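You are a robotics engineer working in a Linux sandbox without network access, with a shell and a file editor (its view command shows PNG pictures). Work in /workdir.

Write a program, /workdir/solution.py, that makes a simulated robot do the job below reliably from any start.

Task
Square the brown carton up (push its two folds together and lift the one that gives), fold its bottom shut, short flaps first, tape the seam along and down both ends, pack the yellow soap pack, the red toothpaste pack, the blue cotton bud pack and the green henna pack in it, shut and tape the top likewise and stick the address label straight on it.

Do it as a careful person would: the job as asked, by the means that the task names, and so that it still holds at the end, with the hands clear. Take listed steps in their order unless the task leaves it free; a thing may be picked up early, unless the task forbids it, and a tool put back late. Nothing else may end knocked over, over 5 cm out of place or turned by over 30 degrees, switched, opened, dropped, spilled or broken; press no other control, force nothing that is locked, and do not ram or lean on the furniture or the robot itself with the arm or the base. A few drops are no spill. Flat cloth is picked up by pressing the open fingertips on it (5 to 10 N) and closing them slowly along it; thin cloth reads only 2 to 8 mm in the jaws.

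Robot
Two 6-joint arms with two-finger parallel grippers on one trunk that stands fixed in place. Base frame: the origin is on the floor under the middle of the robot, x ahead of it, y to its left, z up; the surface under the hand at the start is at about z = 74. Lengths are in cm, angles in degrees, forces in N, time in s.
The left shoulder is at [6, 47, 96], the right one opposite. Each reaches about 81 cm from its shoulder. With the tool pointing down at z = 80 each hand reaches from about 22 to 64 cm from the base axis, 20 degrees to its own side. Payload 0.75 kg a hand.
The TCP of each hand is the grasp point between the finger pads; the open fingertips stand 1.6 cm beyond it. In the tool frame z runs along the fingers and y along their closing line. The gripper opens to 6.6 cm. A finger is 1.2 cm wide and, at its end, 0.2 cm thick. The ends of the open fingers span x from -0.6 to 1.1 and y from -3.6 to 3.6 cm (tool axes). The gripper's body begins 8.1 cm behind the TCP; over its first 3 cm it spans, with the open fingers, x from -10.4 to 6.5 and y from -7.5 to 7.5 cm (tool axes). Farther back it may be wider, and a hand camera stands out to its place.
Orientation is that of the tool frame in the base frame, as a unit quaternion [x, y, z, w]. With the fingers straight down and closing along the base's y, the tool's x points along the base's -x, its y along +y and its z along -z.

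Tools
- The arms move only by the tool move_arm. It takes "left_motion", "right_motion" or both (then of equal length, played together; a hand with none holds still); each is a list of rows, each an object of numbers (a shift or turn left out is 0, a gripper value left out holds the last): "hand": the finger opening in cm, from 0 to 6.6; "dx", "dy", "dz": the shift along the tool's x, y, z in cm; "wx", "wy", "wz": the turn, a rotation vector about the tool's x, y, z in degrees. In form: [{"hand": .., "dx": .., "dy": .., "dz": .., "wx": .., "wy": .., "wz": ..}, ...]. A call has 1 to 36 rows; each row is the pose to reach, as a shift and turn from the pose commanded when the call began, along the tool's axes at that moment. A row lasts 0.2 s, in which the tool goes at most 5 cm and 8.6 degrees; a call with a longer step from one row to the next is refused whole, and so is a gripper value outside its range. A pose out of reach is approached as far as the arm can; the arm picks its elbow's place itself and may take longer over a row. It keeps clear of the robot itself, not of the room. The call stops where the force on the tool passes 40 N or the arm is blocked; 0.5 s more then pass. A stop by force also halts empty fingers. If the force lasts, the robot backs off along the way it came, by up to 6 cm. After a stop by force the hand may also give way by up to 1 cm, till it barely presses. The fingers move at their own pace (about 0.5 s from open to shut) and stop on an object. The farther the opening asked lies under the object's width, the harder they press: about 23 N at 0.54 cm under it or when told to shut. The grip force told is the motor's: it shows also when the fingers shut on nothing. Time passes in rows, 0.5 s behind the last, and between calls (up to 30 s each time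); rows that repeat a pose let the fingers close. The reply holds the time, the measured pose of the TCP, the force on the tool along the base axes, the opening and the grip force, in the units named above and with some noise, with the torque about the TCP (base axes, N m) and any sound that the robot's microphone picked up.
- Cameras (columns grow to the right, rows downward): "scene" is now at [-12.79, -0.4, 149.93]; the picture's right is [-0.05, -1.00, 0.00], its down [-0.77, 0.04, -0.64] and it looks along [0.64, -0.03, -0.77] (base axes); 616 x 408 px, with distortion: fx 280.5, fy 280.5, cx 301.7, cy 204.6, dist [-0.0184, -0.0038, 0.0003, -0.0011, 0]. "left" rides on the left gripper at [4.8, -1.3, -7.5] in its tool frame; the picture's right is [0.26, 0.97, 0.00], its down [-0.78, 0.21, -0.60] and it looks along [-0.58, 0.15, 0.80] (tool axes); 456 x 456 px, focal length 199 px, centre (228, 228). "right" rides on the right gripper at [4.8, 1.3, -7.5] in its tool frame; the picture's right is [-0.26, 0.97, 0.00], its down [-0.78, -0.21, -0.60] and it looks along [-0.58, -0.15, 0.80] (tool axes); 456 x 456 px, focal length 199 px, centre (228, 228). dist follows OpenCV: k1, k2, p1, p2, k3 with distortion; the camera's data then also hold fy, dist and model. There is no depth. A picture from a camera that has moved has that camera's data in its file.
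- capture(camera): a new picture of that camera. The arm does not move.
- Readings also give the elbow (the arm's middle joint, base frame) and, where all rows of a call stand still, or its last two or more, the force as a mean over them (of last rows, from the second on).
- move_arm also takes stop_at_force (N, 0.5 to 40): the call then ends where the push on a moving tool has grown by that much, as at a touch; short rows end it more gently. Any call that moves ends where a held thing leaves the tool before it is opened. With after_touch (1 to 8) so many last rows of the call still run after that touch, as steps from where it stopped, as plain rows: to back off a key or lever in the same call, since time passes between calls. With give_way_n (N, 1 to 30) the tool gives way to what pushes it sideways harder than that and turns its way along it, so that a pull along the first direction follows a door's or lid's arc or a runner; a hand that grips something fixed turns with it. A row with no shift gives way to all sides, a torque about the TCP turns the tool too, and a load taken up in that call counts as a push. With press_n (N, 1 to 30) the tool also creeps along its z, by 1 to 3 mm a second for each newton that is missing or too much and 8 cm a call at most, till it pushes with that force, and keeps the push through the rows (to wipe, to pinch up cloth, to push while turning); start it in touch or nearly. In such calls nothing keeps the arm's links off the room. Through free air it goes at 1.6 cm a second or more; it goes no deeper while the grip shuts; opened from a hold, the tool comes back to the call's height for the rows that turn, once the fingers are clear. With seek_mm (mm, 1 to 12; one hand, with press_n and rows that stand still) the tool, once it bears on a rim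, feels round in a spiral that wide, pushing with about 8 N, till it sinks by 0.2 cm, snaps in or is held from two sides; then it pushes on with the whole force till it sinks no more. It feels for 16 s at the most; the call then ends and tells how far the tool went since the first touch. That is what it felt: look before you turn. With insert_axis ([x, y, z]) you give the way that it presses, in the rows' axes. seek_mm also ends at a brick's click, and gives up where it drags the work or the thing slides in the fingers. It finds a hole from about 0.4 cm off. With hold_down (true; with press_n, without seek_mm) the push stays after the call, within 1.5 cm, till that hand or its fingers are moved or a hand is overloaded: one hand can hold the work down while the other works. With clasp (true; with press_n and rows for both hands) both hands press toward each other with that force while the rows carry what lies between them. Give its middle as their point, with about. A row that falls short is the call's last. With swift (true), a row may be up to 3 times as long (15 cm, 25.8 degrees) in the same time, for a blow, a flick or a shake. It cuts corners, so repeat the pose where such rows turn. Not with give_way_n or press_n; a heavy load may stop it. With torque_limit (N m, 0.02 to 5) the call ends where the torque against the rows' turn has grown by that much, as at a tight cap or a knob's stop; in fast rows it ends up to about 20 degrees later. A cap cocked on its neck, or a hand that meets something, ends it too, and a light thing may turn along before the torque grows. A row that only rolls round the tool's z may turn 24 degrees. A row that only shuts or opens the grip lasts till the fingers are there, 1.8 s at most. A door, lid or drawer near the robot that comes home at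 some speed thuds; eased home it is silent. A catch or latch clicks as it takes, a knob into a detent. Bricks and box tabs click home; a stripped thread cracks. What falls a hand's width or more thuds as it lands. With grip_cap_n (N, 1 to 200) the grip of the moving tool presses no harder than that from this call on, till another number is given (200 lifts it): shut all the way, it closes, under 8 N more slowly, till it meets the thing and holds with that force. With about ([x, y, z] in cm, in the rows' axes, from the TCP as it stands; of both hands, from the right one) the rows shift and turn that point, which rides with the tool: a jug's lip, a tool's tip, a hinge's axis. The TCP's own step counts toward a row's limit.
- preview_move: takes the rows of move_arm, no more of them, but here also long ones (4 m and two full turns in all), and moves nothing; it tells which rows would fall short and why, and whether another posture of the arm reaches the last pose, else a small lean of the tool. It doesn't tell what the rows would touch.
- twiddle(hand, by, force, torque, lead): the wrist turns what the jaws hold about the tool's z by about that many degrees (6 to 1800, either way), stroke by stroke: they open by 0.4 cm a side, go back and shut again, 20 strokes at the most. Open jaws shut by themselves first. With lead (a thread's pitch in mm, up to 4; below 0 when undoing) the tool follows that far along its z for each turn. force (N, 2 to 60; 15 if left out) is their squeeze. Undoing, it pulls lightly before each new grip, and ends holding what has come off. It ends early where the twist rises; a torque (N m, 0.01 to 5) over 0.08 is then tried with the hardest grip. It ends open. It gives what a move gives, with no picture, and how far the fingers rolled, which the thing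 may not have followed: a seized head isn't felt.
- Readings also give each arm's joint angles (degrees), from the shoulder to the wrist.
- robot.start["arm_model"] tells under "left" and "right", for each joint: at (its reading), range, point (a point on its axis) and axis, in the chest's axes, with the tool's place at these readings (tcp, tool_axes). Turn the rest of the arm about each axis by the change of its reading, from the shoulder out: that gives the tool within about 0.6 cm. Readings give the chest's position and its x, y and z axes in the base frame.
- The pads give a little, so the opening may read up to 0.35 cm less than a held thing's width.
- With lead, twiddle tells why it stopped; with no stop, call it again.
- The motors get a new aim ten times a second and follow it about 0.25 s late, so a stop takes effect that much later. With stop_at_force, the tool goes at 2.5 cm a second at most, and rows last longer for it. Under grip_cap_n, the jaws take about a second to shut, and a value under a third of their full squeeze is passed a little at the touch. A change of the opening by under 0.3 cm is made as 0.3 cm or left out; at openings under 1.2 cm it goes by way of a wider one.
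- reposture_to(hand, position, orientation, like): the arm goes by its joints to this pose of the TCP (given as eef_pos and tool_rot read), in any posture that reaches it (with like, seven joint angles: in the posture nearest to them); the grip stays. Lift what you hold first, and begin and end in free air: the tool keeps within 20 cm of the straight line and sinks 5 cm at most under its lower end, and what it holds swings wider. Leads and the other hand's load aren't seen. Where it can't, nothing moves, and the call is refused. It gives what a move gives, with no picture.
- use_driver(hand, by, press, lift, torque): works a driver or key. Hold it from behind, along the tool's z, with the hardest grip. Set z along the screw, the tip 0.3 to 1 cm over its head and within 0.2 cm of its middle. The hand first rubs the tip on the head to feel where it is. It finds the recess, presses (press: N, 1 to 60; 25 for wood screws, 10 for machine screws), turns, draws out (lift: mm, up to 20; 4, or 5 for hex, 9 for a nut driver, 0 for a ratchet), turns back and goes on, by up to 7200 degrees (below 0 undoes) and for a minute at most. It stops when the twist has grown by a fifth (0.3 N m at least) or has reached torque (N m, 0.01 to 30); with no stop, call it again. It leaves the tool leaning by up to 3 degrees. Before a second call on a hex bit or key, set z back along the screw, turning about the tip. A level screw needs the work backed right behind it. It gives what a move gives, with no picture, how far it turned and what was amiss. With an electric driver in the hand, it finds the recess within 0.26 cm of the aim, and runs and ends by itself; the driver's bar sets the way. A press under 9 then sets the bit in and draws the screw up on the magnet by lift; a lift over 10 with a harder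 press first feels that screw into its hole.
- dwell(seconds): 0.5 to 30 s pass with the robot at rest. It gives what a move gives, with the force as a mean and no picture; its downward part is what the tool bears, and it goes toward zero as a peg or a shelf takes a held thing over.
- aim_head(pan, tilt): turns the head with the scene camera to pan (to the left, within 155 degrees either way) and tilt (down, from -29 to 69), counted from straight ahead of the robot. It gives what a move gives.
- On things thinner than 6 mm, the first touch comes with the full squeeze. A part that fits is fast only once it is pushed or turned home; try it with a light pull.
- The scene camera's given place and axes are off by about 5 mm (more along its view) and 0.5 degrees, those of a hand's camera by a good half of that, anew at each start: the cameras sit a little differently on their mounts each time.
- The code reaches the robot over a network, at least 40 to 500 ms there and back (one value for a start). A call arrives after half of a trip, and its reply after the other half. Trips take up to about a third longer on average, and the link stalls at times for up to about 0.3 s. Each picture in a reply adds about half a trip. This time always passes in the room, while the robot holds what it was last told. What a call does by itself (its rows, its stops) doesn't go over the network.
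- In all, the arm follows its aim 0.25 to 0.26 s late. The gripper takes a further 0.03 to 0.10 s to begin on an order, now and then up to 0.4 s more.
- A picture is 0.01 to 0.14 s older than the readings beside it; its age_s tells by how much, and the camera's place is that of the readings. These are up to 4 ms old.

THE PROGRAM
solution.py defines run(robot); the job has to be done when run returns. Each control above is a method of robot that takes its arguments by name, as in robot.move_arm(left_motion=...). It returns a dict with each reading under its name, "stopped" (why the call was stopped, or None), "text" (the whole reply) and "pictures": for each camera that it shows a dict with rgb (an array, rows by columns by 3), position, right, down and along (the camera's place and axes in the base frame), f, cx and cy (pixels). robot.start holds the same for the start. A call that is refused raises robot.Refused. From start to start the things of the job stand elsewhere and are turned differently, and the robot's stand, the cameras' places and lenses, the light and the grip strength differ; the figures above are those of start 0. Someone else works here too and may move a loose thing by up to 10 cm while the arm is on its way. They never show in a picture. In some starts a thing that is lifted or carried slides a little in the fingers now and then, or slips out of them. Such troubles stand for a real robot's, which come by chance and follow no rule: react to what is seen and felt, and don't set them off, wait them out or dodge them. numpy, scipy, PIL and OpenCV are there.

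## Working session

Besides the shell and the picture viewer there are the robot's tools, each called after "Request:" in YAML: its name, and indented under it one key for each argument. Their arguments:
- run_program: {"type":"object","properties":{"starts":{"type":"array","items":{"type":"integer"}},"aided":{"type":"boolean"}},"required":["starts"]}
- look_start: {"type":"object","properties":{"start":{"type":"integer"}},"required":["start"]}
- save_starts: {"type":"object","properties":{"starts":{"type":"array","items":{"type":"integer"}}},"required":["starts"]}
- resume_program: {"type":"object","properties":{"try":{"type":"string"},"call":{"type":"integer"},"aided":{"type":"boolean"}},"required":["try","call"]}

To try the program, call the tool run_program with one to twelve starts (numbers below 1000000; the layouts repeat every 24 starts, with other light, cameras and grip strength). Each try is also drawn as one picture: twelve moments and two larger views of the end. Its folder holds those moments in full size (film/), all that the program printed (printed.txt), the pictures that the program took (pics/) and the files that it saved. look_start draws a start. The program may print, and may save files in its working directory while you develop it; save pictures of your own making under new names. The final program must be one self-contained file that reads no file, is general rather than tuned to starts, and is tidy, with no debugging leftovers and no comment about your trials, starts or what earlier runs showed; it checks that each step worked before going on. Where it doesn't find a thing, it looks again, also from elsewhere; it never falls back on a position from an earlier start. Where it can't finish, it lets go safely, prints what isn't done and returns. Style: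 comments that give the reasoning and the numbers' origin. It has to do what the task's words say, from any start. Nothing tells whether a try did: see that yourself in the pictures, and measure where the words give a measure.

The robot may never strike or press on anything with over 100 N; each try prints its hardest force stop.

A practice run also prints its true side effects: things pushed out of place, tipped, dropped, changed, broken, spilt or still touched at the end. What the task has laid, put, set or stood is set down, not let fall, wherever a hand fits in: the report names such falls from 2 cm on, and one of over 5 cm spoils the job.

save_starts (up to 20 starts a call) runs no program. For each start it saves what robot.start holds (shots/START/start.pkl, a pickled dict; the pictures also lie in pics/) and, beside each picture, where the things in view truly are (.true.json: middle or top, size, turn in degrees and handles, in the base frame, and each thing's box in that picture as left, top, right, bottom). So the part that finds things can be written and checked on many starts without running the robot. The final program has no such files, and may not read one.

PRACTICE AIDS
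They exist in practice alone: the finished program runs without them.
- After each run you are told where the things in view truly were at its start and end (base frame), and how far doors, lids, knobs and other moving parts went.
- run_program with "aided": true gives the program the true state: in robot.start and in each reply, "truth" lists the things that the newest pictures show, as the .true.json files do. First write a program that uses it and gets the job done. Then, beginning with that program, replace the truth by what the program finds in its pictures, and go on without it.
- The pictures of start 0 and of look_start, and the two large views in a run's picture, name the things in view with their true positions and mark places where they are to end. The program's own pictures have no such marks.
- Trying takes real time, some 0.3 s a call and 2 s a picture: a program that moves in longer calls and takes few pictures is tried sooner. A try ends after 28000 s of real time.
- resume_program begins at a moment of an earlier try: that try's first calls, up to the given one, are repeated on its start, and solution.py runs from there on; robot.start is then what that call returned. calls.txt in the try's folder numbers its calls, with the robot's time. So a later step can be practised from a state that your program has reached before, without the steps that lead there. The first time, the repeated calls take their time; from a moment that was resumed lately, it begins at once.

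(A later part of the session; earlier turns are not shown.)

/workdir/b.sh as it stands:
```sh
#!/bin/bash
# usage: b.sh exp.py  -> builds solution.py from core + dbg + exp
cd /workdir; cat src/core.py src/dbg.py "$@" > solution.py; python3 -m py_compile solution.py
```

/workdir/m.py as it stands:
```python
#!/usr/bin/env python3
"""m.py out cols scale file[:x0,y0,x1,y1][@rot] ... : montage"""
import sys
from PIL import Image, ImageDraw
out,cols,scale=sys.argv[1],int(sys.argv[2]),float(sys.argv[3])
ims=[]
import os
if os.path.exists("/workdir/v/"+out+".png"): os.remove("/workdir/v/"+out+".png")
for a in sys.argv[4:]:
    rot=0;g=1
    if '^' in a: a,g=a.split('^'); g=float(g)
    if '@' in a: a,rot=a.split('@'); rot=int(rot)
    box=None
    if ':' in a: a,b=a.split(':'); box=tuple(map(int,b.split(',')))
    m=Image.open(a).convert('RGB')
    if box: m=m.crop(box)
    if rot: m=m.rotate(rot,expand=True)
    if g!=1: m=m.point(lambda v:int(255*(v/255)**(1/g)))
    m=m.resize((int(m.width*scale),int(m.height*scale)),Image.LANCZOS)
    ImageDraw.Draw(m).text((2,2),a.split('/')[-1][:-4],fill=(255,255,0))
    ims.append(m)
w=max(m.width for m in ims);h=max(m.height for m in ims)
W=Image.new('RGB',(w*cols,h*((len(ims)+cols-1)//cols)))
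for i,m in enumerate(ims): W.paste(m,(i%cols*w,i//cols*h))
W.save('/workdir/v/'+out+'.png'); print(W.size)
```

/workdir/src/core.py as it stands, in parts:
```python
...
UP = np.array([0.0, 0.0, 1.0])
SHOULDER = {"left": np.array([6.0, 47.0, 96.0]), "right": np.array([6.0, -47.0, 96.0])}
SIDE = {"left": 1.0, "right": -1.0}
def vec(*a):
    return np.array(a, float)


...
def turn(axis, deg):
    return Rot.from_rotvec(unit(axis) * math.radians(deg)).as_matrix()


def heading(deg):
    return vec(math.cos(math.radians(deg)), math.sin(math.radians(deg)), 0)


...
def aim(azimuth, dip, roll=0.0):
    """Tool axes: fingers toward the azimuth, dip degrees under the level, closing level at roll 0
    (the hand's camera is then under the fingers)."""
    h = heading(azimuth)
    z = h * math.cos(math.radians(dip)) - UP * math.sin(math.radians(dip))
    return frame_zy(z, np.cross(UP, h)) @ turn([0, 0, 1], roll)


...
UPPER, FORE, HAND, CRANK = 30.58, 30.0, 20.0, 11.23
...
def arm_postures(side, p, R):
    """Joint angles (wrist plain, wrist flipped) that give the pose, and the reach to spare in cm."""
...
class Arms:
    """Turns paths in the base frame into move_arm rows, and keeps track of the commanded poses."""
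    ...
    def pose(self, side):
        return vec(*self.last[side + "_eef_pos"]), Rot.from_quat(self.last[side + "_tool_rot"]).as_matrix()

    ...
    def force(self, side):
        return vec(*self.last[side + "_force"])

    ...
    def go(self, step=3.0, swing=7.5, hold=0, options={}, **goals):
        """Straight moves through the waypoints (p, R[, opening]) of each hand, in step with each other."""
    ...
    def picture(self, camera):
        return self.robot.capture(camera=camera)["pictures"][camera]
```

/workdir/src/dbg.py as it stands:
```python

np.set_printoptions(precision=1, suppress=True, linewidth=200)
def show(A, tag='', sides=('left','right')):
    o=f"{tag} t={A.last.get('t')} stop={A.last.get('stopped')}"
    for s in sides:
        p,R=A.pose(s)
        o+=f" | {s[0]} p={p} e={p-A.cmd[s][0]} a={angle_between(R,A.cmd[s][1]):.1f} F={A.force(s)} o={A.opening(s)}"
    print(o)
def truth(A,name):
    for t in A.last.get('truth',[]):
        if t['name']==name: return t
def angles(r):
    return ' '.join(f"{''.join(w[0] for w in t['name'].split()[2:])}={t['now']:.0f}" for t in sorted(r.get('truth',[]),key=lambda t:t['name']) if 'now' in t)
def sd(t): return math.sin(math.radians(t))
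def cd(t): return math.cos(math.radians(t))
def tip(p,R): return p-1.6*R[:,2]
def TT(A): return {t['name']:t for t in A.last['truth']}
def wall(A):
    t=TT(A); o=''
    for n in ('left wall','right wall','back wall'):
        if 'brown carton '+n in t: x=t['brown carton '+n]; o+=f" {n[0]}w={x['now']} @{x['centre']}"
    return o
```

View /workdir/v/a.png

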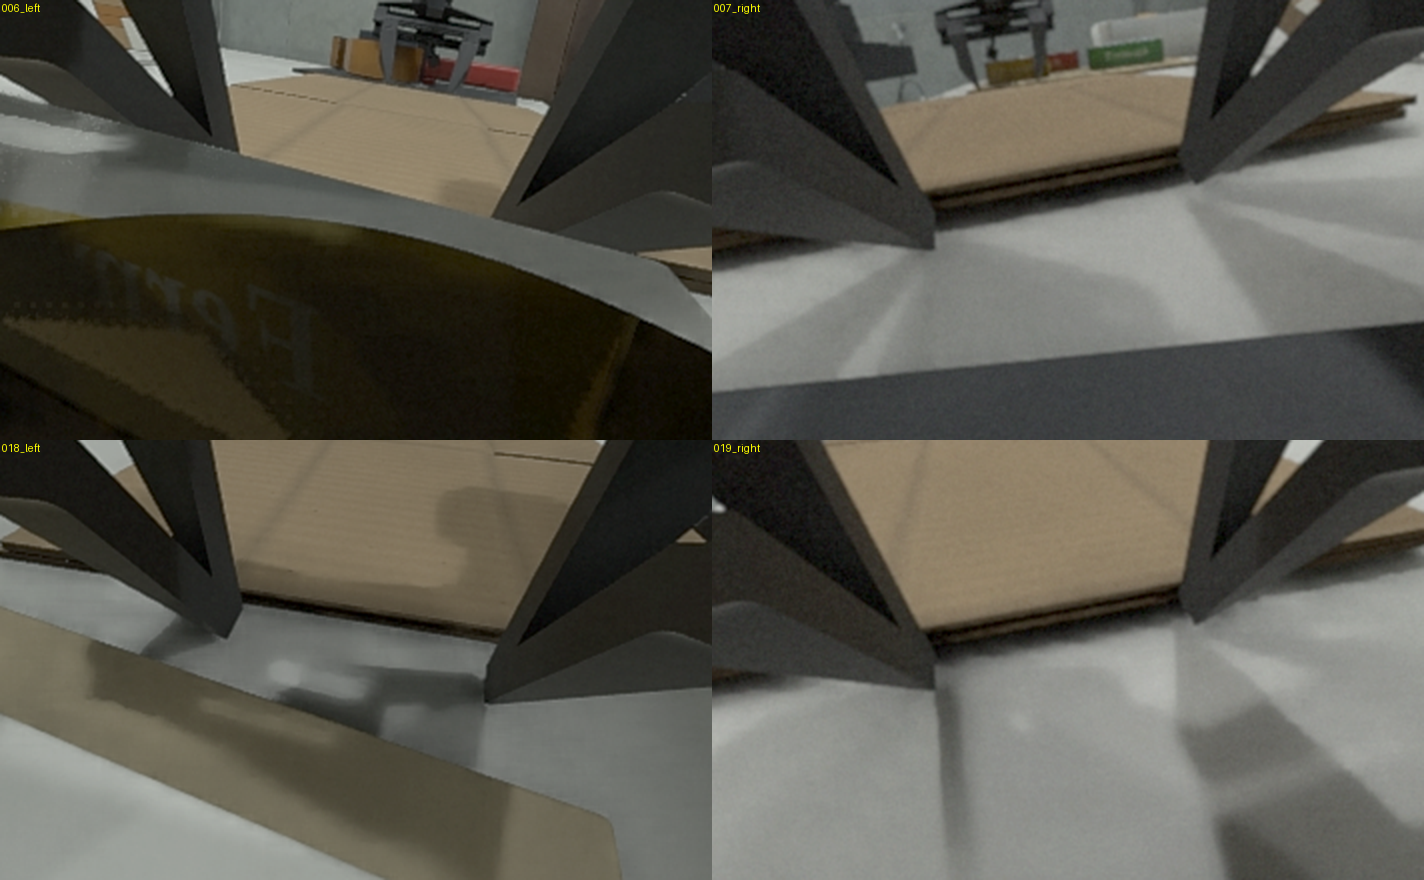

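```bash
cd /workdir; cat >> src/dbg.py <<'E'
import pickle
class Log:
    """wraps the robot and logs all replies"""
    def __init__(s,robot): s.r=robot; s.start=robot.start; s.Refused=robot.Refused; s.log=[]; s.A=None
    def __getattr__(s,n):
        f=getattr(s.r,n)
        def g(**k):
            before=dict(s.A.cmd) if s.A else None
            r=f(**k)
            e={a:b for a,b in r.items() if a not in('pictures','text')}
            e['call']=n; e['args']=k; e['cmd0']=before; e['n']=len(s.log)+1
            if n=='capture': e['pic']=r['pictures'][k['camera']]
            s.log.append(e); s.lastr=r
            return r
        return g
    def save(s): pickle.dump(s.log,open('log.pkl','wb'))
def run(robot):
    L=Log(robot); A=Arms(L); L.A=A
    try: exp(A,L)
    finally: L.save()
def settle(A,tol=0.1,n=4,**goal):
    for i in range(n):
        g={}
        for s,p in goal.items():
            e=p-A.pose(s)[0]
            if np.linalg.norm(e)>tol: g[s]=(A.cmd[s][0]+e,A.cmd[s][1])
        if not g: break
        A.go(**g)
E
cat > exp/e2.py <<'E'
def exp(A,robot):
    robot.aim_head(pan=0,tilt=48)
    A.go(left=((35,30,100),aim(-60,70)),right=((35,-30,100),aim(60,70)))
    for dl,dr,h in ((70,70,0.45),(70,55,0.25),(60,62,0.3)):
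        r=robot.capture(camera='scene'); tr={t['name']:t for t in r['truth']}
        c=tr['brown carton left wall']; v=-vec(*c['axis']); u=np.cross(v,UP); az=math.degrees(math.atan2(u[1],u[0]))
        a=vec(*c['pivot'])-15*u; a[2]=74; b=a+22*u
        RL=aim(az,dl); RR=aim(az+180,dr)
        A.go(left=[(tip(a-0.9*u+6*UP,RL),RL),(tip(a-0.9*u+0.0*UP,RL),RL)],right=[(tip(b+16.5*u+6*UP,RR),RR),(tip(b+16.5*u-0.2*UP,RR),RR)])
        show(A,f'{dl} {dr}')
        p0=A.pose('right')[0]
        settle(A,right=p0+h*UP)
        c0=A.cmd['right'][0]; zc=0
        for d in (1.5,2.5,3.5,4.5,5.5,6.5):
            zc+=p0[2]+h-A.pose('right')[0][2]
            s=A.go(step=0.5,right=(c0-d*u+zc*UP,RR))
            show(A,f'd={d}',['right']); print('   ',wall(A), A.force('left'))
            if s: break
            if TT(A)['brown carton left wall']['now']>5: break
        A.picture('right');A.picture('left')
        if not s and TT(A)['brown carton left wall']['now']>5: break
        A.go(step=0.5,right=(tip(b+16.5*u+1*UP,RR),RR))
        A.go(left=(tip(a-1.5*u+12*UP,RL),RL),right=(tip(b+16.5*u+12*UP,RR),RR))
E
./b.sh exp/e2.py
```

```text
(no output)
```

Request:
run_program:
  starts: [3]
  aided: true

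```text
start 3: the program ran to its end; ended at 56 s after 50 calls; force stops 1, the hardest at 40 N; side effects: none; picture: runs/009_start3/film.png
truly, at the start (base frame, cm): brown carton middle [43.7, 5.0, 74.2], turned -81.0 degrees; yellow soap pack middle [43.1, 26.2, 76.4], turned 0.0 degrees; brown carton inside top [39.6, 4.3, 81.8], turned -81.0 degrees; red toothpaste pack middle [45.4, 35.1, 76.4], turned 0.0 degrees; blue cotton bud pack middle [60.6, 35.1, 76.6], turned 0.0 degrees; green henna pack middle [58.1, 26.1, 76.5], turned 0.0 degrees; address label middle [55.0, -48.0, 82.3], turned -93.0 degrees; brown carton back bottom flap middle [37.6, -11.2, 75.1], turned to 0.0 degrees (shut 90.0, open 0.0); brown carton back wall middle [46.1, -9.8, 75.1], turned to 178.0 degrees (shut 90.0, open 0.0); brown carton front bottom flap middle [35.2, 3.6, 74.2], turned to 0.0 degrees (shut 90.0, open 0.0); brown carton left bottom flap middle [35.0, 7.2, 74.8], turned to 0.0 degrees (shut 90.0, open 0.0); brown carton left wall middle [43.1, 8.5, 74.8], turned to 2.0 degrees (shut 90.0, open 0.0); beige parts board middle [51.6, 30.1, 74.4], turned -90.0 degrees; brown carton left top flap middle [51.3, 9.8, 74.8], turned to 0.0 degrees (shut 90.0, open 0.0); brown carton back top flap middle [54.6, -8.4, 75.1], turned to 0.0 degrees (shut 90.0, open 0.0); red tape gun middle [52.1, -34.0, 77.7], turned -3.0 degrees
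truly, at the end (base frame, cm): yellow soap pack middle [43.3, 26.5, 76.4], turned 0.0 degrees; brown carton inside top [41.1, 7.9, 81.8], turned -86.0 degrees; red toothpaste pack middle [45.6, 35.5, 76.4], turned 0.0 degrees; blue cotton bud pack middle [60.8, 35.5, 76.6], turned 0.0 degrees; green henna pack middle [58.3, 26.6, 76.5], turned 0.0 degrees; address label middle [55.0, -48.0, 82.3], turned -93.0 degrees; brown carton left wall middle [45.1, 11.7, 74.8], turned to 2.0 degrees (shut 90.0, open 0.0); brown carton right wall middle [46.6, -10.2, 74.4], turned to 2.0 degrees (shut 90.0, open 0.0); brown carton left bottom flap middle [36.8, 11.2, 74.8], turned to 0.0 degrees (shut 90.0, open 0.0); brown carton right bottom flap middle [38.4, -10.8, 74.4], turned to 0.0 degrees (shut 90.0, open 0.0); beige parts board middle [51.8, 30.6, 74.4], turned -90.0 degrees; red tape gun middle [52.1, -34.0, 77.7], turned -3.0 degrees; brown carton left top flap middle [53.3, 12.3, 74.8], turned to 0.0 degrees (shut 90.0, open 0.0); brown carton back wall middle [46.4, -6.7, 75.1], turned to 178.0 degrees (shut 90.0, open 0.0); brown carton right top flap middle [54.8, -9.6, 74.4], turned to 0.1 degrees (shut 90.0, open 0.0); brown carton back bottom flap middle [37.7, -7.3, 75.1], turned to 0.0 degrees (shut 90.0, open 0.0)
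truly, parts that move: brown carton back bottom flap turns from 90 (shut) to 0 (open) degrees: 0 at the start, 0 to 0 on the way, 0 at the end; brown carton back wall turns from 90 (shut) to 0 (open) degrees: 178 at the start, 178 to 178 on the way, 178 at the end; brown carton front bottom flap turns from 90 (shut) to 0 (open) degrees: 0 at the start, 0 to 0.1 on the way, 0.1 at the end; brown carton left bottom flap turns from 90 (shut) to 0 (open) degrees: 0 at the start, 0 to 0 on the way, 0 at the end; brown carton left wall turns from 90 (shut) to 0 (open) degrees: 2 at the start, 2 to 2 on the way, 2 at the end; brown carton left top flap turns from 90 (shut) to 0 (open) degrees: 0 at the start, 0 to 0 on the way, 0 at the end; brown carton back top flap turns from 90 (shut) to 0 (open) degrees: 0 at the start, 0 to 0 on the way, 0 at the end; brown carton right wall turns from 90 (shut) to 0 (open) degrees: 2 at the start, 2 to 2 on the way, 2 at the end
10.2, 74.9] rw=2.0 @[46.9, -11.7, 74.4] bw=178.0 @[46.4, -8.2, 75.1] [-8.5  6.5 11.4]
d=3.5 t=31.2 stop=None | r p=[ 48.2 -20.1  76.3] e=[ 0.5 -1.8 -0.5] a=1.9 F=[-4.7 -7.9 -1.7] o=6.59
     lw=2.0 @[44.1, 10.3, 74.8] rw=2.0 @[46.5, -11.6, 74.4] bw=178.0 @[46.1, -8.1, 75.1] [-8.7  6.8 10.6]
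d=4.5 t=32.2 stop=None | r p=[ 48.6 -19.5  76.6] e=[ 1.1 -2.2 -0. ] a=1.2 F=[ -7.5 -13.7   5.3] o=6.59
     lw=2.0 @[44.0, 10.5, 74.9] rw=2.0 @[45.8, -11.4, 74.4] bw=178.0 @[45.5, -7.9, 75.1] [-7.3  6.2 11.4]
d=5.5 t=33.4 stop=None | r p=[ 49.1 -19.2  76.7] e=[ 1.6 -2.9  0.4] a=1.7 F=[-11.4 -18.3  11.5] o=6.59
     lw=2.0 @[44.3, 10.8, 74.9] rw=2.0 @[46.2, -11.1, 74.4] bw=178.0 @[45.9, -7.6, 75.1] [-6.9  7.1 11.8]
d=6.5 t=34.5 stop=None | r p=[ 49.5 -19.   76.6] e=[ 2.1 -3.7  0.8] a=2.5 F=[-12.1 -21.7  17.1] o=6.59
     lw=2.0 @[44.5, 11.1, 74.9] rw=2.0 @[46.5, -10.9, 74.4] bw=178.0 @[46.2, -7.4, 75.1] [-6.2  8.5 11.2]
60 62 t=41.7 stop=None | l p=[43.6 19.8 76. ] e=[ 0.  -0.2  0.6] a=0.5 F=[-12.2   8.4  16. ] o=6.59 | r p=[ 46.4 -20.9  75.9] e=[-0.1  0.1  0.7] a=0.6 F=[-10.3  -6.7  11. ] o=6.59
d=1.5 t=46.2 stop=None | r p=[ 46.1 -19.6  76.3] e=[-0.3 -0.2 -0.5] a=1.1 F=[-5.1 -3.1 -3.8] o=6.59
     lw=2.0 @[44.2, 10.9, 74.8] rw=2.0 @[45.9, -11.0, 74.4] bw=178.0 @[45.6, -7.5, 75.1] [-11.8   8.4  16.5]
d=2.5 t=47.4 stop=None | r p=[ 46.5 -19.1  76.7] e=[ 0.2 -0.7 -0. ] a=0.5 F=[-7.8 -6.6  2.7] o=6.59
     lw=2.0 @[44.0, 11.1, 74.8] rw=2.0 @[45.1, -10.9, 74.4] bw=178.0 @[44.9, -7.4, 75.1] [-11.4   6.9  15.1]
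d=3.5 t=48.6 stop=None | r p=[ 46.8 -19.   76.7] e=[ 0.5 -1.6  0.4] a=0.3 F=[-15.7 -15.6  15.5] o=6.59
     lw=2.0 @[44.0, 11.1, 74.8] rw=2.0 @[45.3, -10.9, 74.4] bw=178.0 @[45.1, -7.4, 75.1] [-12.3   7.1  15.5]
d=4.5 t=49.7 stop=None | r p=[ 47.5 -18.8  76.6] e=[ 1.3 -2.4  0.8] a=0.7 F=[-16.7 -22.   20.2] o=6.59
     lw=2.0 @[44.4, 11.4, 74.9] rw=2.0 @[45.9, -10.6, 74.4] bw=178.0 @[45.6, -7.1, 75.0] [-11.4   8.4  14.7]
d=5.5 t=50.9 stop=None | r p=[ 48.  -18.6  76.5] e=[ 1.9 -3.2  1.1] a=1.3 F=[-16.2 -24.8  22.1] o=6.59
     lw=2.0 @[44.8, 11.6, 75.0] rw=2.0 @[46.4, -10.4, 74.3] bw=178.0 @[46.1, -6.8, 75.0] [-9.8  9.2 16.2]
d=6.5 t=52.1 stop=stopped in row 3 (right hand): the force on the tool passed its limit at 40 N (the readings are from after the stop); the commanded pose is now the measured one | r p=[ 48.3 -18.5  76.5] e=[0. 0. 0.] a=0.0 F=[1.7 0.6 1.7] o=6.59
     lw=2.0 @[45.0, 11.7, 75.0] rw=2.0 @[46.6, -10.2, 74.3] bw=178.0 @[46.4, -6.7, 75.0] [1.6 0.6 3.2]
```

```bash
cd /workdir; head -17 runs/009_start3/printed.txt | cut -c1-190; ls runs/009_start3; cd runs/009_start3/pics; L=($(ls *_left.png)); R=($(ls *_right.png)); /workdir/m.py a 3 1.4 ${L[1]}:50,80,406,300@180^1.5  ${L[2]}:50,80,406,300@180^1.5 ${L[3]}:50,80,406,300@180^1.5 ${R[1]}:50,80,406,300@180^1.5 ${R[2]}:50,80,406,300@180^1.5 ${R[3]}:50,80,406,300@180^1.5
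```

```text
70 70 t=6.5 stop=None | l p=[41.8 17.6 76. ] e=[0.1 0.2 0.5] a=0.3 F=[-5.9  5.4 10.5] o=6.59 | r p=[ 47.9 -22.3  75.9] e=[-0.3  0.4  0.6] a=0.3 F=[-5.  -2.5  7.3] o=6.59
d=1.5 t=11.2 stop=None | r p=[ 47.9 -21.2  76.7] e=[-0.3 -0.1 -0.3] a=0.8 F=[-7.3 -3.  -1.3] o=6.59
     lw=2.0 @[43.3, 8.8, 74.8] bw=178.0 @[46.0, -9.5, 75.1] [-4.3  4.5 11.5]
d=2.5 t=12.3 stop=None | r p=[ 47.8 -20.2  76.8] e=[-0.1 -0.1  0.2] a=0.7 F=[-10.7  -4.9   4.8] o=6.59
     lw=2.0 @[43.3, 9.2, 74.9] bw=178.0 @[46.0, -9.1, 75.1] [-5.3  5.5 10. ]
d=3.5 t=13.5 stop=None | r p=[ 48.  -19.7  76.5] e=[ 0.2 -0.6  0.4] a=0.5 F=[-9.9 -9.2  7.3] o=6.59
     lw=2.0 @[43.4, 9.4, 75.3] bw=178.0 @[46.1, -8.9, 74.9] [-5.2  5.7  9.9]
d=4.5 t=14.7 stop=None | r p=[ 48.2 -19.6  76.5] e=[ 0.6 -1.5  0.5] a=0.5 F=[-11.4 -12.8  11.7] o=6.59
     lw=2.0 @[43.6, 9.5, 75.3] bw=178.0 @[46.3, -8.8, 74.9] [-5.1  4.4  9.5]
d=5.5 t=15.9 stop=None | r p=[ 48.7 -19.3  76.5] e=[ 1.2 -2.2  0.7] a=1.0 F=[-13.7 -16.9  13.8] o=6.59
     lw=2.0 @[43.8, 9.8, 75.3] bw=178.0 @[46.7, -8.5, 74.9] [-4.3  5.7  8.6]
d=6.5 t=17.1 stop=None | r p=[ 49.2 -18.9  76.5] e=[ 1.9 -2.9  1. ] a=1.6 F=[-15.9 -19.2  17.9] o=6.59
     lw=2.0 @[44.1, 10.1, 75.3] bw=178.0 @[47.1, -8.1, 74.9] [-4.1  6.3  9.5]
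70 55 t=24.3 stop=None | l p=[42.9 18.5 75.9] e=[-0.3 -0.2  0.4] a=0.5 F=[-10.1   7.8  11.2] o=6.59 | r p=[ 48.1 -21.4  76. ] e=[-0.1  0.4  0.8] a=0.7 F=[-8.2 -5.1 14.6] o=6.59
d=1.5 t=28.8 stop=None | r p=[ 47.6 -20.4  76. ] e=[-0.3 -0.1 -0.4] a=1.1 F=[-4.7 -2.5 -2.5] o=6.59
     lw=2.0 @[44.1, 10.1, 74.9] rw=2.0 @[46.9, -11.7, 74.4] bw=178.0 @[46.4, -8.2, 75.1] [-9.2  6.9 12.1]
d=2.5 t=30.0 stop=None | r p=[ 47.9 -20.2  76.1] e=[ 0.1 -1.  -0.5] a=1.4 F=[-5.2 -6.  -1.7] o=6.59
calls.txt
film
film.png
log.pkl
pics
printed.txt
solution.py
(1494, 616)
```

View /workdir/v/a.png

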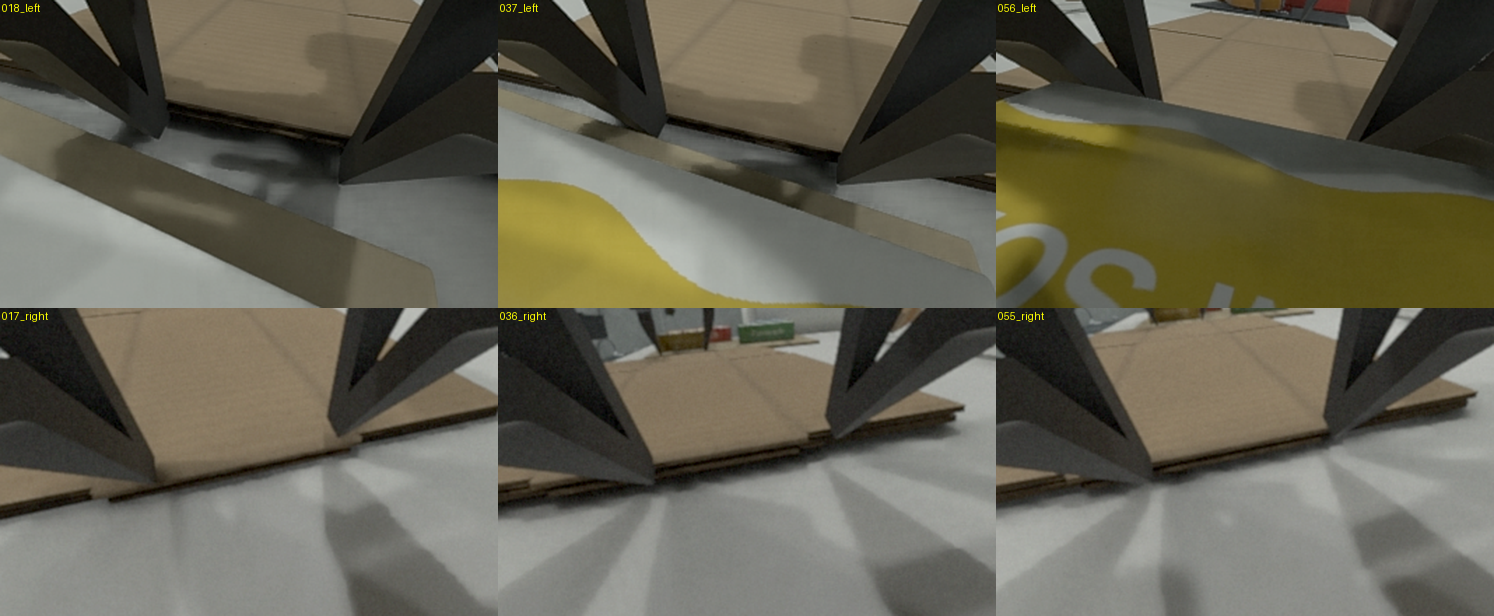

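```bash
cd /workdir; cat >> src/core.py <<'E'


def arm_chain(side, q):
    """The TCP's pose at these joint angles, and each joint's (point, axis)."""
    s = -SIDE[side]
    az = s * q[0]
    h, across = heading(az), heading(az + 90)
    lean = math.radians(q[1] + CRANK)
    elbow = SHOULDER[side] + UPPER * (h * math.sin(lean) + UP * math.cos(lean))
    R3 = aim(az, q[1] + q[2] - 90)
    wrist = elbow + FORE * R3[:, 2]
    R4 = R3 @ turn([0, 0, 1], s * q[3])
    R = R4 @ turn([0, 1, 0], q[4]) @ turn([0, 0, 1], s * q[5])
    joints = [(SHOULDER[side], s * UP), (SHOULDER[side], across), (elbow, across),
              (wrist, s * R3[:, 2]), (wrist, R4[:, 1]), (wrist, s * R[:, 2])]
    return wrist + HAND * R[:, 2], R, joints


def jacobian(side, q):
    """TCP shift (cm) and turn (rad) for a radian of each joint."""
    p, _, joints = arm_chain(side, q)
    return np.array([np.r_[np.cross(a, p - o), a] for o, a in joints]).T
E
cat > an1.py <<'E'
exec(open('/workdir/src/core.py').read())
import pickle,sys
np.set_printoptions(precision=2, suppress=True,linewidth=200)
def endcmd(e,s):
    p0,R0=e['cmd0'][s]
    m=e['args'].get(s+'_motion')
    if not m: return p0,R0
    r=m[-1]
    return p0+R0@vec(r['dx'],r['dy'],r['dz']), R0@Rot.from_rotvec([r['wx'],r['wy'],r['wz']],degrees=True).as_matrix()
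def load(files):
    D={s:[] for s in SIDE}
    for f in files:
        for e in pickle.load(open(f,'rb')):
            if e['call']!='move_arm' or e['stopped']: continue
            for s in SIDE:
                if not e['args'].get(s+'_motion'): continue
                p,R=endcmd(e,s); q=np.delete(vec(*e[s+'_joint angles']),2)
                c,sp=arm_postures(s,p,R); qc=min(c,key=lambda x:np.abs(x-q).sum())
                if sp<0.5: continue
                J=jacobian(s,q); tau=J[:3].T@vec(*e[s+'_force'])/100+J[3:].T@vec(*e[s+'_wrist_torque'])
                D[s].append((q-qc,tau,q,np.linalg.norm(arm_chain(s,q)[0]-vec(*e[s+'_eef_pos']))))
    return D
if __name__=='__main__':
  D=load(sys.argv[1:])
  for s in SIDE:
    dq=np.array([d[0] for d in D[s]]);tau=np.array([d[1] for d in D[s]])
    print(s,len(dq),'fk err',max(d[3] for d in D[s]))
    for j in range(6):
        M=np.c_[np.radians(dq[:,j]),np.ones(len(dq))]; k=np.linalg.lstsq(M,tau[:,j],rcond=None)[0]
        print(j,k,'res',np.std(M@k-tau[:,j]).round(3),'dq range',dq[:,j].min().round(2),dq[:,j].max().round(2))
  for d in D['right'][:14]: print(d[0],d[1])
E
python3 an1.py runs/009_start3/log.pkl
```

```text
left 7 fk err 0.10216270934244455
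0 [-9.05  0.13] res 0.192 dq range -1.1 0.4
1 [179.52  -0.51] res 1.337 dq range -0.75 1.34
2 [203.94   0.89] res 1.701 dq range -0.3 0.39
3 [11.2 -0.2] res 0.204 dq range -0.61 0.62
4 [301.99  -0.88] res 0.824 dq range -0.04 0.7
5 [-2.09 -0.02] res 0.071 dq range -0.2 0.98
right 39 fk err 0.09204341017516729
0 [53.73 -0.27] res 0.597 dq range -4.82 0.96
1 [165.93  -0.39] res 1.34 dq range -1.42 1.33
2 [215.05   0.67] res 2.029 dq range -0.77 1.33
3 [75.29 -0.9 ] res 0.388 dq range -0.75 1.2
4 [151.69   0.08] res 1.252 dq range -1.09 1.86
5 [5.26 0.05] res 0.081 dq range -2.32 0.89
[ 0.09  0.5  -0.3   0.1   0.07 -0.04] [-0.72  0.09 -3.4  -0.11 -2.16 -0.06]
[ 0.52 -0.89  0.53  0.09  0.19  0.37] [ 0.41 -2.01  0.8  -0.1   1.48 -0.08]
[ 0.52 -0.31  0.48  0.42 -0.27  0.04] [ 0.17 -0.61  0.53  0.01  0.5   0.03]
[ 0.52  0.26  0.45  0.45 -0.35 -0.09] [-0.21  1.81  1.31 -0.2  -0.01  0.05]
[ 0.34  0.61  0.36  0.46 -0.14 -0.24] [ 0.75  2.21  2.46 -0.38  0.67 -0.08]
[ 0.09  0.78  0.19  0.75  0.07 -0.77] [ 0.46  2.69  2.46 -0.23  0.5   0.08]
[-0.18  0.31  0.37  0.75  0.12 -0.77] [ 0.55  2.11  3.27 -0.31  1.45  0.06]
[-0.25 -0.29  0.39  0.74  0.3  -0.76] [ 0.91  0.16  3.52 -0.17  2.58  0.03]
[-0.91 -0.54  0.29  0.37  0.63 -0.96] [-1.03 -0.75  3.39 -0.68  2.64  0.01]
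[-1.95 -0.9   0.55  0.1   0.75 -1.41] [-2.01 -2.22  3.52 -0.99  3.26 -0.06]
[-2.87 -1.01  0.48 -0.16  0.75 -1.87] [-3.19 -2.73  4.21 -1.44  3.63 -0.08]
[-3.78 -1.19  0.29 -0.4   0.93 -2.23] [-3.59 -4.38  4.09 -1.51  4.05 -0.11]
[ 0.82  1.33 -0.77  0.8   0.03  0.19] [-0.71  0.55 -3.81  0.49 -2.96  0.09]
[ 0.22  1.28  0.51  0.77 -0.36 -0.56] [-0.25  3.36  1.72 -0.41 -0.4   0.  ]
```

```bash
cd /workdir; cat > an2.py <<'E'
exec(open('/workdir/src/core.py').read())
import pickle,json,sys,itertools
np.set_printoptions(precision=2, suppress=True,linewidth=200)
def corners(t):
    R=turn(UP,t['yaw']); s=vec(*t['size'])/2
    return np.array([vec(*t['centre'])+R@(s*k) for k in itertools.product((-1,1),repeat=3)])
def proj(c,P,x=np.zeros(6)):
    R=Rot.from_rotvec(np.radians(x[3:])).as_matrix()@np.c_[c['right'],c['down'],c['along']]
    q=(P-c['position']-x[:3])@R; n=q[:,:2]/q[:,2:]
    if 'dist' in c:
        k1,k2,p1,p2,k3=c['dist']; r2=(n**2).sum(1); X,Y=n.T; f=1+k1*r2+k2*r2**2
        n=np.c_[X*f+2*p1*X*Y+p2*(r2+2*X*X),Y*f+p1*(r2+2*Y*Y)+2*p2*X*Y]
    return n*c['f']+[c['cx'],c['cy']]
if __name__=='__main__':
  for i in range(0,8):
    s=pickle.load(open(f'shots/{i}/start.pkl','rb'))
    for cam in ('left','scene'):
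        c=s['pictures'][cam]
        T=[t for t in json.load(open(f'shots/{i}/pics/000_{cam}.true.json'))['things'] if 'box' in t and 'pack' in t['name']]
        print(i,cam,[ (np.r_[proj(c,corners(t)).min(0),proj(c,corners(t)).max(0)]-t['box']).round(0).astype(int).tolist() for t in T])
E
python3 an2.py; python3 -c "
import pickle
L=pickle.load(open('runs/009_start3/log.pkl','rb'))
for e in L:
    if e['call']=='capture' and e['args']['camera']=='left': print(e['truth'][:3]); break"
```

```text
0 left [[-10, 0, -12, 4], [-8, 6, -14, 3], [-7, 2, -8, 2], [-7, 4, -8, 3]]
0 scene [[-2, -2, -2, -3], [-1, -3, -2, -3], [-2, -2, -2, -2], [-2, -2, -1, -1]]
1 left [[-5, 4, 0, 5], [-7, 11, -3, 10], [-11, 6, -10, 8], [-12, 2, -7, 4]]
1 scene [[-3, 0, -2, 0], [-3, 0, -2, 0], [-3, 0, -3, 1], [-3, 1, -3, 1]]
2 left [[19, -24, 19, 0], [8, 5, 17, 4], [2, 2, 5, 3], [8, -2, 8, 0]]
2 scene [[0, -2, 1, -2], [1, -2, 1, -2], [1, -1, 0, -1], [0, -3, 1, -2]]
3 left [[-1, 4, 1, 4], [-4, 6, -1, 6], [-6, 4, -4, 5], [-5, 2, -3, 3]]
3 scene [[0, -1, 1, -1], [1, -1, 2, -1], [1, -1, 1, -1], [0, -1, 0, -1]]
4 left [[1, -6, 1, -6], [2, -8, 2, -7], [4, -7, 4, -7], [3, -5, 2, -6]]
4 scene [[0, 2, 1, 2], [0, 3, 1, 3], [0, 2, 0, 2], [0, 2, 1, 2]]
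5 left [[-7, -9, -7, -7], [-6, -8, -7, -7], [-5, -7, -5, -7], [-6, -7, -6, -5]]
5 scene [[-3, 0, -3, 0], [-4, 0, -3, 0], [-4, 1, -3, 0], [-3, -1, -3, 0]]
6 left [[-9, -19, -8, -9], [-4, -16, -4, -8], [-3, -7, -3, -5], [-7, -8, -5, -5]]
6 scene [[3, -1, 3, 0], [4, 0, 4, 0], [3, 0, 3, 1], [2, 0, 3, 1]]
7 left [[14, 9, 14, 8], [13, 7, 15, 8], [12, 7, 14, 8], [13, 7, 13, 7]]
7 scene [[-1, -3, 0, -2], [-1, -2, -2, -3], [-1, -2, -2, -2], [-2, -2, -2, -2]]
[{'name': 'brown carton', 'centre': [44.7, 6.7, 74.6], 'size': [22.0, 9.6, 0.4], 'yaw': -81.0, 'tilt': 2, 'foot_top_z': [74.0, 75.1]}, {'name': 'yellow soap pack', 'centre': [43.1, 26.2, 76.4], 'size': [8.5, 5.2, 3.2], 'yaw': 0.0, 'tilt': 0, 'foot_top_z': [74.8, 78.0]}, {'name': 'brown carton inside', 'top': [40.6, 5.8, 82.2], 'size': [20.8, 13.8], 'yaw': -81.0}]
```

```bash
cd /workdir; cat > exp/e3.py <<'E'
def exp(A,robot):
    rng=np.random.default_rng(0)
    base={'left':(vec(40,22,98),aim(-40,60)),'right':(vec(40,-22,98),aim(40,60))}
    A.go(**base)
    def jmove(qs,n=2,hold=0):
        A.go(step=2,hold=hold,**{s:arm_chain(s,q)[:2] for s,q in qs.items()})
    q0={s:arm_postures(s,*base[s])[0][0] for s in SIDE}
    for j in range(6):
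        for d in (5,4.5,4,3,2,-3):
            jmove({s:q0[s]+d*np.eye(6)[j] for s in SIDE})
        jmove(q0)
    for k in range(14):
        jmove({s:q0[s]+rng.uniform(-1,1,6)*[6,6,8,20,15,20] for s in SIDE})
    A.last=robot.dwell(seconds=3)
    print('contact from',len(robot.log))
    # contact on the bare table
    P={'left':vec(36,47,75.6),'right':vec(58,-18,75.6)}
    R={'left':aim(0,80),'right':aim(30,80)}
    A.go(**{s:[(P[s]+15*UP,R[s],0),(P[s]+1.5*UP,R[s],0),(P[s]-0.2*UP,R[s],0)] for s in SIDE})
    show(A)
    q={s:A.joints(s) for s in SIDE}
    for F in ([0,0,-5],[0,0,-10],[0,0,-15],[0,0,-20],[4,0,-20],[8,0,-20],[0,0,-20],[-8,0,-20],[0,0,-20],[0,4,-20],[0,8,-20],[0,0,-20],[0,-8,-20],[0,0,-20],[0,0,-10],[0,0,-5]):
        K=vec(50,150,150,50,100,5)
        jmove({s:q[s]+np.degrees(jacobian(s,q[s])[:3].T@vec(*F)/100/K) for s in SIDE})
        print(F,*[f"{A.force(s)} {A.pose(s)[0]}" for s in SIDE],A.last['stopped'] is not None)
    A.go(**{s:[(P[s]+15*UP,R[s],0)] for s in SIDE})
E
./b.sh exp/e3.py
```

```text
(no output)
```

Request:
run_program:
  starts: [0]

```text
start 0: the program ran to its end; ended at 121 s after 76 calls; force stops 3, the hardest at 47 N; side effects: none; picture: runs/010_start0/film.png
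truly, at the start (base frame, cm): brown carton middle [39.5, 2.9, 74.2], turned -87.0 degrees; yellow soap pack middle [30.3, 21.8, 76.4], turned 0.0 degrees; brown carton inside top [35.3, 2.7, 81.8], turned -87.0 degrees; red toothpaste pack middle [32.6, 30.8, 76.4], turned 0.0 degrees; blue cotton bud pack middle [47.8, 30.8, 76.6], turned 0.0 degrees; green henna pack middle [45.3, 21.8, 76.5], turned 0.0 degrees; address label middle [41.5, -48.3, 82.3], turned -94.0 degrees; beige parts board middle [38.8, 25.8, 74.4], turned -90.0 degrees; brown carton back bottom flap middle [31.6, -12.5, 75.1], turned to 0.0 degrees (shut 90.0, open 0.0); brown carton left wall middle [39.4, 6.4, 74.8], turned to 2.0 degrees (shut 90.0, open 0.0); brown carton front bottom flap middle [30.9, 2.5, 74.2], turned to 0.0 degrees (shut 90.0, open 0.0); brown carton left bottom flap middle [31.1, 6.0, 74.8], turned to 0.0 degrees (shut 90.0, open 0.0); brown carton left top flap middle [47.6, 6.8, 74.8], turned to 0.0 degrees (shut 90.0, open 0.0); brown carton back wall middle [40.2, -12.0, 75.1], turned to 178.0 degrees (shut 90.0, open 0.0); brown carton front top flap middle [48.2, 3.3, 74.2], turned to 0.0 degrees (shut 90.0, open 0.0); brown carton back top flap middle [48.9, -11.6, 75.1], turned to 0.0 degrees (shut 90.0, open 0.0)
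truly, at the end (base frame, cm): brown carton middle [39.5, 2.9, 74.2], turned -87.0 degrees; yellow soap pack middle [30.3, 21.8, 76.4], turned 0.0 degrees; brown carton inside top [35.3, 2.7, 81.8], turned -87.0 degrees; red toothpaste pack middle [32.6, 30.8, 76.4], turned 0.0 degrees; blue cotton bud pack middle [47.8, 30.8, 76.6], turned 0.0 degrees; green henna pack middle [45.3, 21.8, 76.5], turned 0.0 degrees; address label middle [41.5, -48.3, 82.3], turned -94.0 degrees; brown carton back top flap middle [48.9, -11.6, 75.1], turned to 0.0 degrees (shut 90.0, open 0.0); beige parts board middle [38.8, 25.8, 74.4], turned -90.0 degrees; brown carton back wall middle [40.2, -12.0, 75.1], turned to 178.0 degrees (shut 90.0, open 0.0); yellow t-shirt middle [61.9, 46.2, 77.4], its own corners (two of the hem, then the upper outer ends) [[57.9, 44.0, 74.5], [61.6, 43.8, 74.6], [68.2, 38.3, 74.5], [61.7, 52.3, 77.8]], the middle of its top edge [66.5, 48.5, 74.6], 19% lying open; red tape gun middle [38.9, -34.2, 77.7], turned -4.0 degrees; white wash tub middle [61.8, 45.0, 78.0], turned -90.0 degrees; brown carton front top flap middle [48.2, 3.3, 74.2], turned to 0.0 degrees (shut 90.0, open 0.0); carton leaflet middle [74.5, 6.5, 87.3], turned -94.0 degrees; brown carton left top flap middle [47.6, 6.8, 74.8], turned to 0.0 degrees (shut 90.0, open 0.0)
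truly, parts that move: brown carton back bottom flap turns from 90 (shut) to 0 (open) degrees: 0 at the start, 0 to 0 on the way, 0 at the end; brown carton left wall turns from 90 (shut) to 0 (open) degrees: 2 at the start, 2 to 2 on the way, 2 at the end; brown carton front bottom flap turns from 90 (shut) to 0 (open) degrees: 0 at the start, 0 to 0 on the way, 0 at the end; brown carton left bottom flap turns from 90 (shut) to 0 (open) degrees: 0 at the start, 0 to 0 on the way, 0 at the end; brown carton left top flap turns from 90 (shut) to 0 (open) degrees: 0 at the start, 0 to 0 on the way, 0 at the end; brown carton back wall turns from 90 (shut) to 0 (open) degrees: 178 at the start, 178 to 178 on the way, 178 at the end; brown carton front top flap turns from 90 (shut) to 0 (open) degrees: 0 at the start, 0 to 0 on the way, 0 at the end; brown carton back top flap turns from 90 (shut) to 0 (open) degrees: 0 at the start, 0 to 0 on the way, 0 at the end
contact from 58
 t=94.4 stop=None | l p=[36.4 46.7 75.8] e=[ 0.4 -0.3  0.4] a=0.9 F=[3.6 0.1 4.9] o=0.0 | r p=[ 57.9 -17.8  75.8] e=[-0.1  0.2  0.4] a=0.6 F=[-4.3 -3.4  5.1] o=0.0
[0, 0, -5] [ 0.3 -0.1  1.9] [36.3 46.5 75.7] [ 4.5  2.  13.2] [ 58.  -17.8  75.8] False
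[0, 0, -10] [1.  0.8 9.1] [36.1 46.5 75.6] [11.9  5.6 21.2] [ 58.  -17.8  75.8] False
[0, 0, -15] [ 1.8  1.3 18.6] [36.1 46.5 75.6] [ 7.6  3.  28.6] [ 58.  -17.8  75.8] False
[0, 0, -20] [-4.8  0.7  3.2] [36.1 46.5 75.5] [10.2  5.1  1.9] [ 58.1 -18.   75.8] True
[4, 0, -20] [-3.5 -1.4 27.4] [36.1 46.5 75.5] [-3.4  0.2 33.4] [ 58.1 -18.1  75.8] False
[8, 0, -20] [-5.3  0.7  1.6] [36.1 46.5 75.5] [14.   7.6  2.3] [ 58.1 -18.1  75.8] True
[0, 0, -20] [ 2.  -2.2 27.7] [36.1 46.5 75.5] [15.3  8.2 35.2] [ 58.1 -18.1  75.7] False
[-8, 0, -20] [-5.4 -0.4  0. ] [36.1 46.4 75.5] [10.8  5.5  4.5] [ 58.1 -18.1  75.8] True
[0, 0, -20] [-3.3 -3.2 25.7] [36.1 46.4 75.5] [-17.1  -9.5  34.5] [ 58.1 -18.1  75.8] False
[0, 4, -20] [-0.2 -4.   3.9] [36.1 46.4 75.5] [-8.6 -5.6  1.8] [ 56.8 -15.6  76. ] False
[0, 8, -20] [-0.8 -3.5  0.7] [36.1 47.5 75.6] [-14.   -8.9   2.3] [ 55.8 -13.5  76.3] False
[0, 0, -20] [ 5.1  1.1 -1.5] [36.1 46.5 75.6] [ 0.1 -0.9  2.1] [ 58.4 -17.9  76.2] False
[0, -8, -20] [ 5.2  0.6 -2.2] [36.  45.1 75.5] [2.9 1.8 3.3] [ 60.3 -22.4  75.9] False
[0, 0, -20] [ 0.1 -0.7  2. ] [36.  46.2 75.6] [-3.1 -0.4  2.4] [ 58.  -18.   75.9] False
[0, 0, -10] [ 0.  -0.9 -6.9] [36.4 46.4 75.8] [ 9.3  4.8 -6.5] [ 58.8 -17.5  77.2] False
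[0, 0, -5] [-1.5  0.7 -6.9] [36.8 46.5 76.2] [ 1.1  0.1 -7.7] [ 59.4 -17.2  78.8] False
```

```bash
cd /workdir; cat > an3.py <<'E'
exec(open('an1.py').read().split("if __name__")[0])
D=load(['runs/010_start0/log.pkl'])
for s in SIDE:
    d=D[s]
    for j in range(6):
        blk=d[1+7*j:8+7*j]
        print(s[0],j,'dq',np.array([b[0][j] for b in blk]),'tau',np.array([b[1][j] for b in blk]))
    dq=np.array([b[0] for b in d[43:57]]); print('rand |dq|',np.abs(dq).mean(0),dq.min(0),dq.max(0))
    for b in d[58:64]: print('  c',b[0],b[1])
E
python3 an3.py
```

```text
l 0 dq [-0.39 -0.19  0.11  0.01  0.11  0.11  0.21] tau [-0.31  0.28  0.13  0.13 -0.13  0.14 -0.31]
l 1 dq [-0.65 -0.05  0.45  0.75  0.75  0.55 -0.55] tau [-1.65  0.23  0.68  1.81  1.42  0.93 -0.39]
l 2 dq [-0.06  0.44  0.74  0.84  0.54  0.54 -0.46] tau [-1.92  0.8   2.87  3.09  3.4   3.09 -1.96]
l 3 dq [-0.24  0.56  0.56  0.46  0.16  0.36 -0.44] tau [-0.18  0.    0.2   0.05  0.02  0.05 -0.18]
l 4 dq [-0.43  0.27 -0.23  0.27  0.47  0.27  0.17] tau [-0.69 -0.55 -1.01  0.74  1.24  0.1   0.74]
l 5 dq [-0.53 -0.03 -0.13  0.87  0.07 -0.03 -0.53] tau [-0.15  0.06  0.05  0.13 -0.08 -0.08 -0.01]
rand |dq| [0.19 0.47 0.41 0.38 0.26 0.36] [-0.32 -0.61 -0.62 -0.93 -0.43 -0.72] [0.3  0.76 0.68 0.92 0.71 0.91]
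  c [ 0.2  -0.38 -0.3   1.61 -0.2  -1.1 ] [ 0.13 -0.96 -0.76 -0.11 -0.44 -0.12]
  c [ 0.2  -0.76 -0.5   1.71 -0.   -1.5 ] [-0.29 -2.74 -1.66  0.04 -0.31  0.05]
  c [ 0.   -1.34 -0.8   2.82 -0.21 -2.6 ] [-0.4  -5.75 -3.48  0.   -0.78  0.01]
  c [ 0.41 -1.61 -0.38 -0.09  0.04  0.5 ] [ 0.45 -7.14 -2.15  0.06  0.17 -0.01]
  c [ 0.3  -1.92 -0.9   0.83 -0.71 -0.6 ] [ 0.53 -8.45 -4.89  0.3  -1.02  0.14]
  c [ 0.6  -2.02 -0.9   0.23 -0.61  0.  ] [ 0.92 -7.48 -2.81  0.25 -0.62  0.06]
r 0 dq [-0.39 -0.09 -0.19  0.01 -0.19 -0.09 -0.19] tau [-0.04  0.18  0.3   0.45  0.07  0.37 -0.78]
r 1 dq [-0.85 -0.15  0.35  0.65  0.65  0.45 -0.65] tau [-1.66  0.42  0.74  1.88  0.42  1.33 -1.19]
r 2 dq [0.14 0.64 0.84 1.04 1.04 0.84 0.34] tau [-2.18  3.55  3.31  3.38  3.45  3.58 -2.49]
r 3 dq [0.66 0.96 0.96 0.76 0.86 1.06 0.76] tau [-0.1  -0.18 -0.06 -0.04 -0.03 -0.   -0.1 ]
r 4 dq [-0.23 -0.23  0.27 -0.13  0.07 -0.03 -0.63] tau [ 0.17 -1.01  0.77 -0.67  0.07 -0.43 -1.6 ]
r 5 dq [-1.53 -1.03 -1.13 -0.33 -0.83 -0.63 -0.73] tau [-0.09  0.01 -0.07  0.01 -0.05 -0.07  0.05]
rand |dq| [0.25 0.49 0.47 0.97 0.21 0.72] [-0.75 -0.77 -0.32  0.36 -0.41 -1.64] [0.15 0.72 1.18 1.85 0.39 0.15]
  c [-0.1  -1.14 -0.59  0.41 -0.1  -0.3 ] [-0.16 -8.52 -5.31 -0.24 -1.09 -0.15]
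  c [-0.2  -2.28 -1.19  0.63 -0.3  -0.4 ] [ -0.45 -14.85 -10.28  -0.34  -2.89  -0.15]
  c [-0.2  -3.41 -1.78  0.64 -0.5  -0.4 ] [ -0.5  -18.23 -11.    -0.37  -2.15  -0.2 ]
  c [ 0.94 -4.38 -1.56  0.52 -0.51 -0.1 ] [  1.11 -18.87  -9.04   0.38  -0.19  -0.01]
  c [-0.2  -4.85 -1.68 -0.14 -1.3   0.1 ] [ -0.15 -23.98 -15.95  -0.08  -4.19  -0.03]
  c [-0.2  -4.55 -2.38 -0.34 -0.5  -0.  ] [  0.12 -16.77  -4.76  -0.25   2.46  -0.16]
```

```bash
cd /workdir; cat > an3.py <<'E'
exec(open('an1.py').read().split("if __name__")[0])
rows=[]
for f in ['runs/010_start0/log.pkl','runs/009_start3/log.pkl']:
  for e in pickle.load(open(f,'rb')):
    if e['call']!='move_arm' or e['stopped']: continue
    for s in SIDE:
        if not e['args'].get(s+'_motion'): continue
        p,R=endcmd(e,s); q=np.delete(vec(*e[s+'_joint angles']),2)
        c,sp=arm_postures(s,p,R); qc=min(c,key=lambda x:np.abs(x-q).sum())
        J=jacobian(s,q); J[:3]/=100
        rows.append((J,np.radians(q-qc),vec(*e[s+'_force']),vec(*e[s+'_wrist_torque']),f+s))
keys=sorted(set(r[4] for r in rows))
for name in ('lin','w0.1','w0.03','first3'):
    M=[];y=[]
    for J,dq,F,T,k in rows:
        if name=='lin': P=np.linalg.pinv(J[:3].T)
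        elif name=='first3': P=np.c_[np.linalg.inv(J[:3,:3].T),np.zeros((3,3))]
        else:
            w=float(name[1:]); Jw=J.copy(); Jw[3:]*=w; P=(np.linalg.solve(Jw@Jw.T+1e-3*np.eye(6),Jw))[:3]
        off=np.zeros((3,6*len(keys))); i=keys.index(k); off[:,6*i:6*i+6]=P
        M.append(np.c_[P*dq,off]); y.append(F)
    M=np.vstack(M);y=np.concatenate(y); k=np.linalg.lstsq(M,y,rcond=1e-6)[0]
    print(name,k[:6],np.std(M@k-y))
E
python3 an3.py
```

```text
lin [ 66.6  137.25 156.01  93.81 291.63  -0.  ] 4.316673398931537
w0.1 [ 75.08 114.74  63.31 -21.43  30.54   6.05] 5.066946506256872
w0.03 [ 40.32 152.17 141.25  95.21 388.24 104.23] 4.217023500395846
first3 [ 70.93 101.46  67.22   0.    -0.     0.  ] 5.211716784072424
```

```bash
cd /workdir; cat >> src/dbg.py <<'E'
STIFF=vec(50,260,230,60,150,10)
def pushing(side,p,R,F,near=None):
    q=arm_postures(side,p,R)[0]; q=q[0] if near is None else min(q,key=lambda x:np.abs(x-near).sum())
    return arm_chain(side,q+np.degrees(jacobian(side,q)[:3].T@vec(*F)/100/STIFF))[:2]
def carton_uv(robot):
    r=robot.capture(camera='scene'); tr={t['name']:t for t in r['truth']}
    c=tr['brown carton left wall']; v=-vec(*c['axis']); u=np.cross(v,UP); az=math.degrees(math.atan2(u[1],u[0]))
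    a=vec(*c['pivot'])-15*u; a[2]=74
    return a,u,v,az
E
cat > exp/e2.py <<'E'
def exp(A,robot):
    robot.aim_head(pan=0,tilt=48)
    A.go(left=((35,30,100),aim(-60,70)),right=((35,-30,100),aim(60,70)))
    for dl,dr in ((64,85),(64,64),(80,72)):
        a,u,v,az=carton_uv(robot); b=a+22*u
        RL=aim(az,dl); RR=aim(az+180,dr)
        A.go(left=[(tip(a-1.3*u+6*UP,RL),RL),(tip(a-1.3*u+0.0*UP,RL),RL)],right=[(tip(b+16.5*u+6*UP,RR),RR),(tip(b+16.5*u-0.2*UP,RR),RR)])
        show(A,f'{dl} {dr}')
        P={s:A.pose(s)[0] for s in SIDE}; z={s:P[s][2] for s in SIDE}
        P['left']=P['left']+0.6*u; P['right']=P['right']-0.8*u
        for F in (4,8,12,16,20,24,28):
            s=A.go(step=0.6,left=pushing('left',P['left'],RL,F*u+2*UP),right=pushing('right',P['right'],RR,-F*u+5*UP))
            print(F,s and 'stop',*[f"{A.pose(k)[0]-P[k]} {A.force(k)}" for k in SIDE],wall(A)[:60])
            if s: break
            if TT(A)['brown carton left wall']['now']>5: break
        A.picture('right');A.picture('left')
        if not s and TT(A)['brown carton left wall']['now']>5: break
        A.go(step=0.7,left=(P['left']-0.6*u,RL),right=(P['right']+u,RR))
        A.go(left=(tip(a-1.5*u+12*UP,RL),RL),right=(tip(b+16.5*u+12*UP,RR),RR))
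E
./b.sh exp/e2.py
```

```text
(no output)
```

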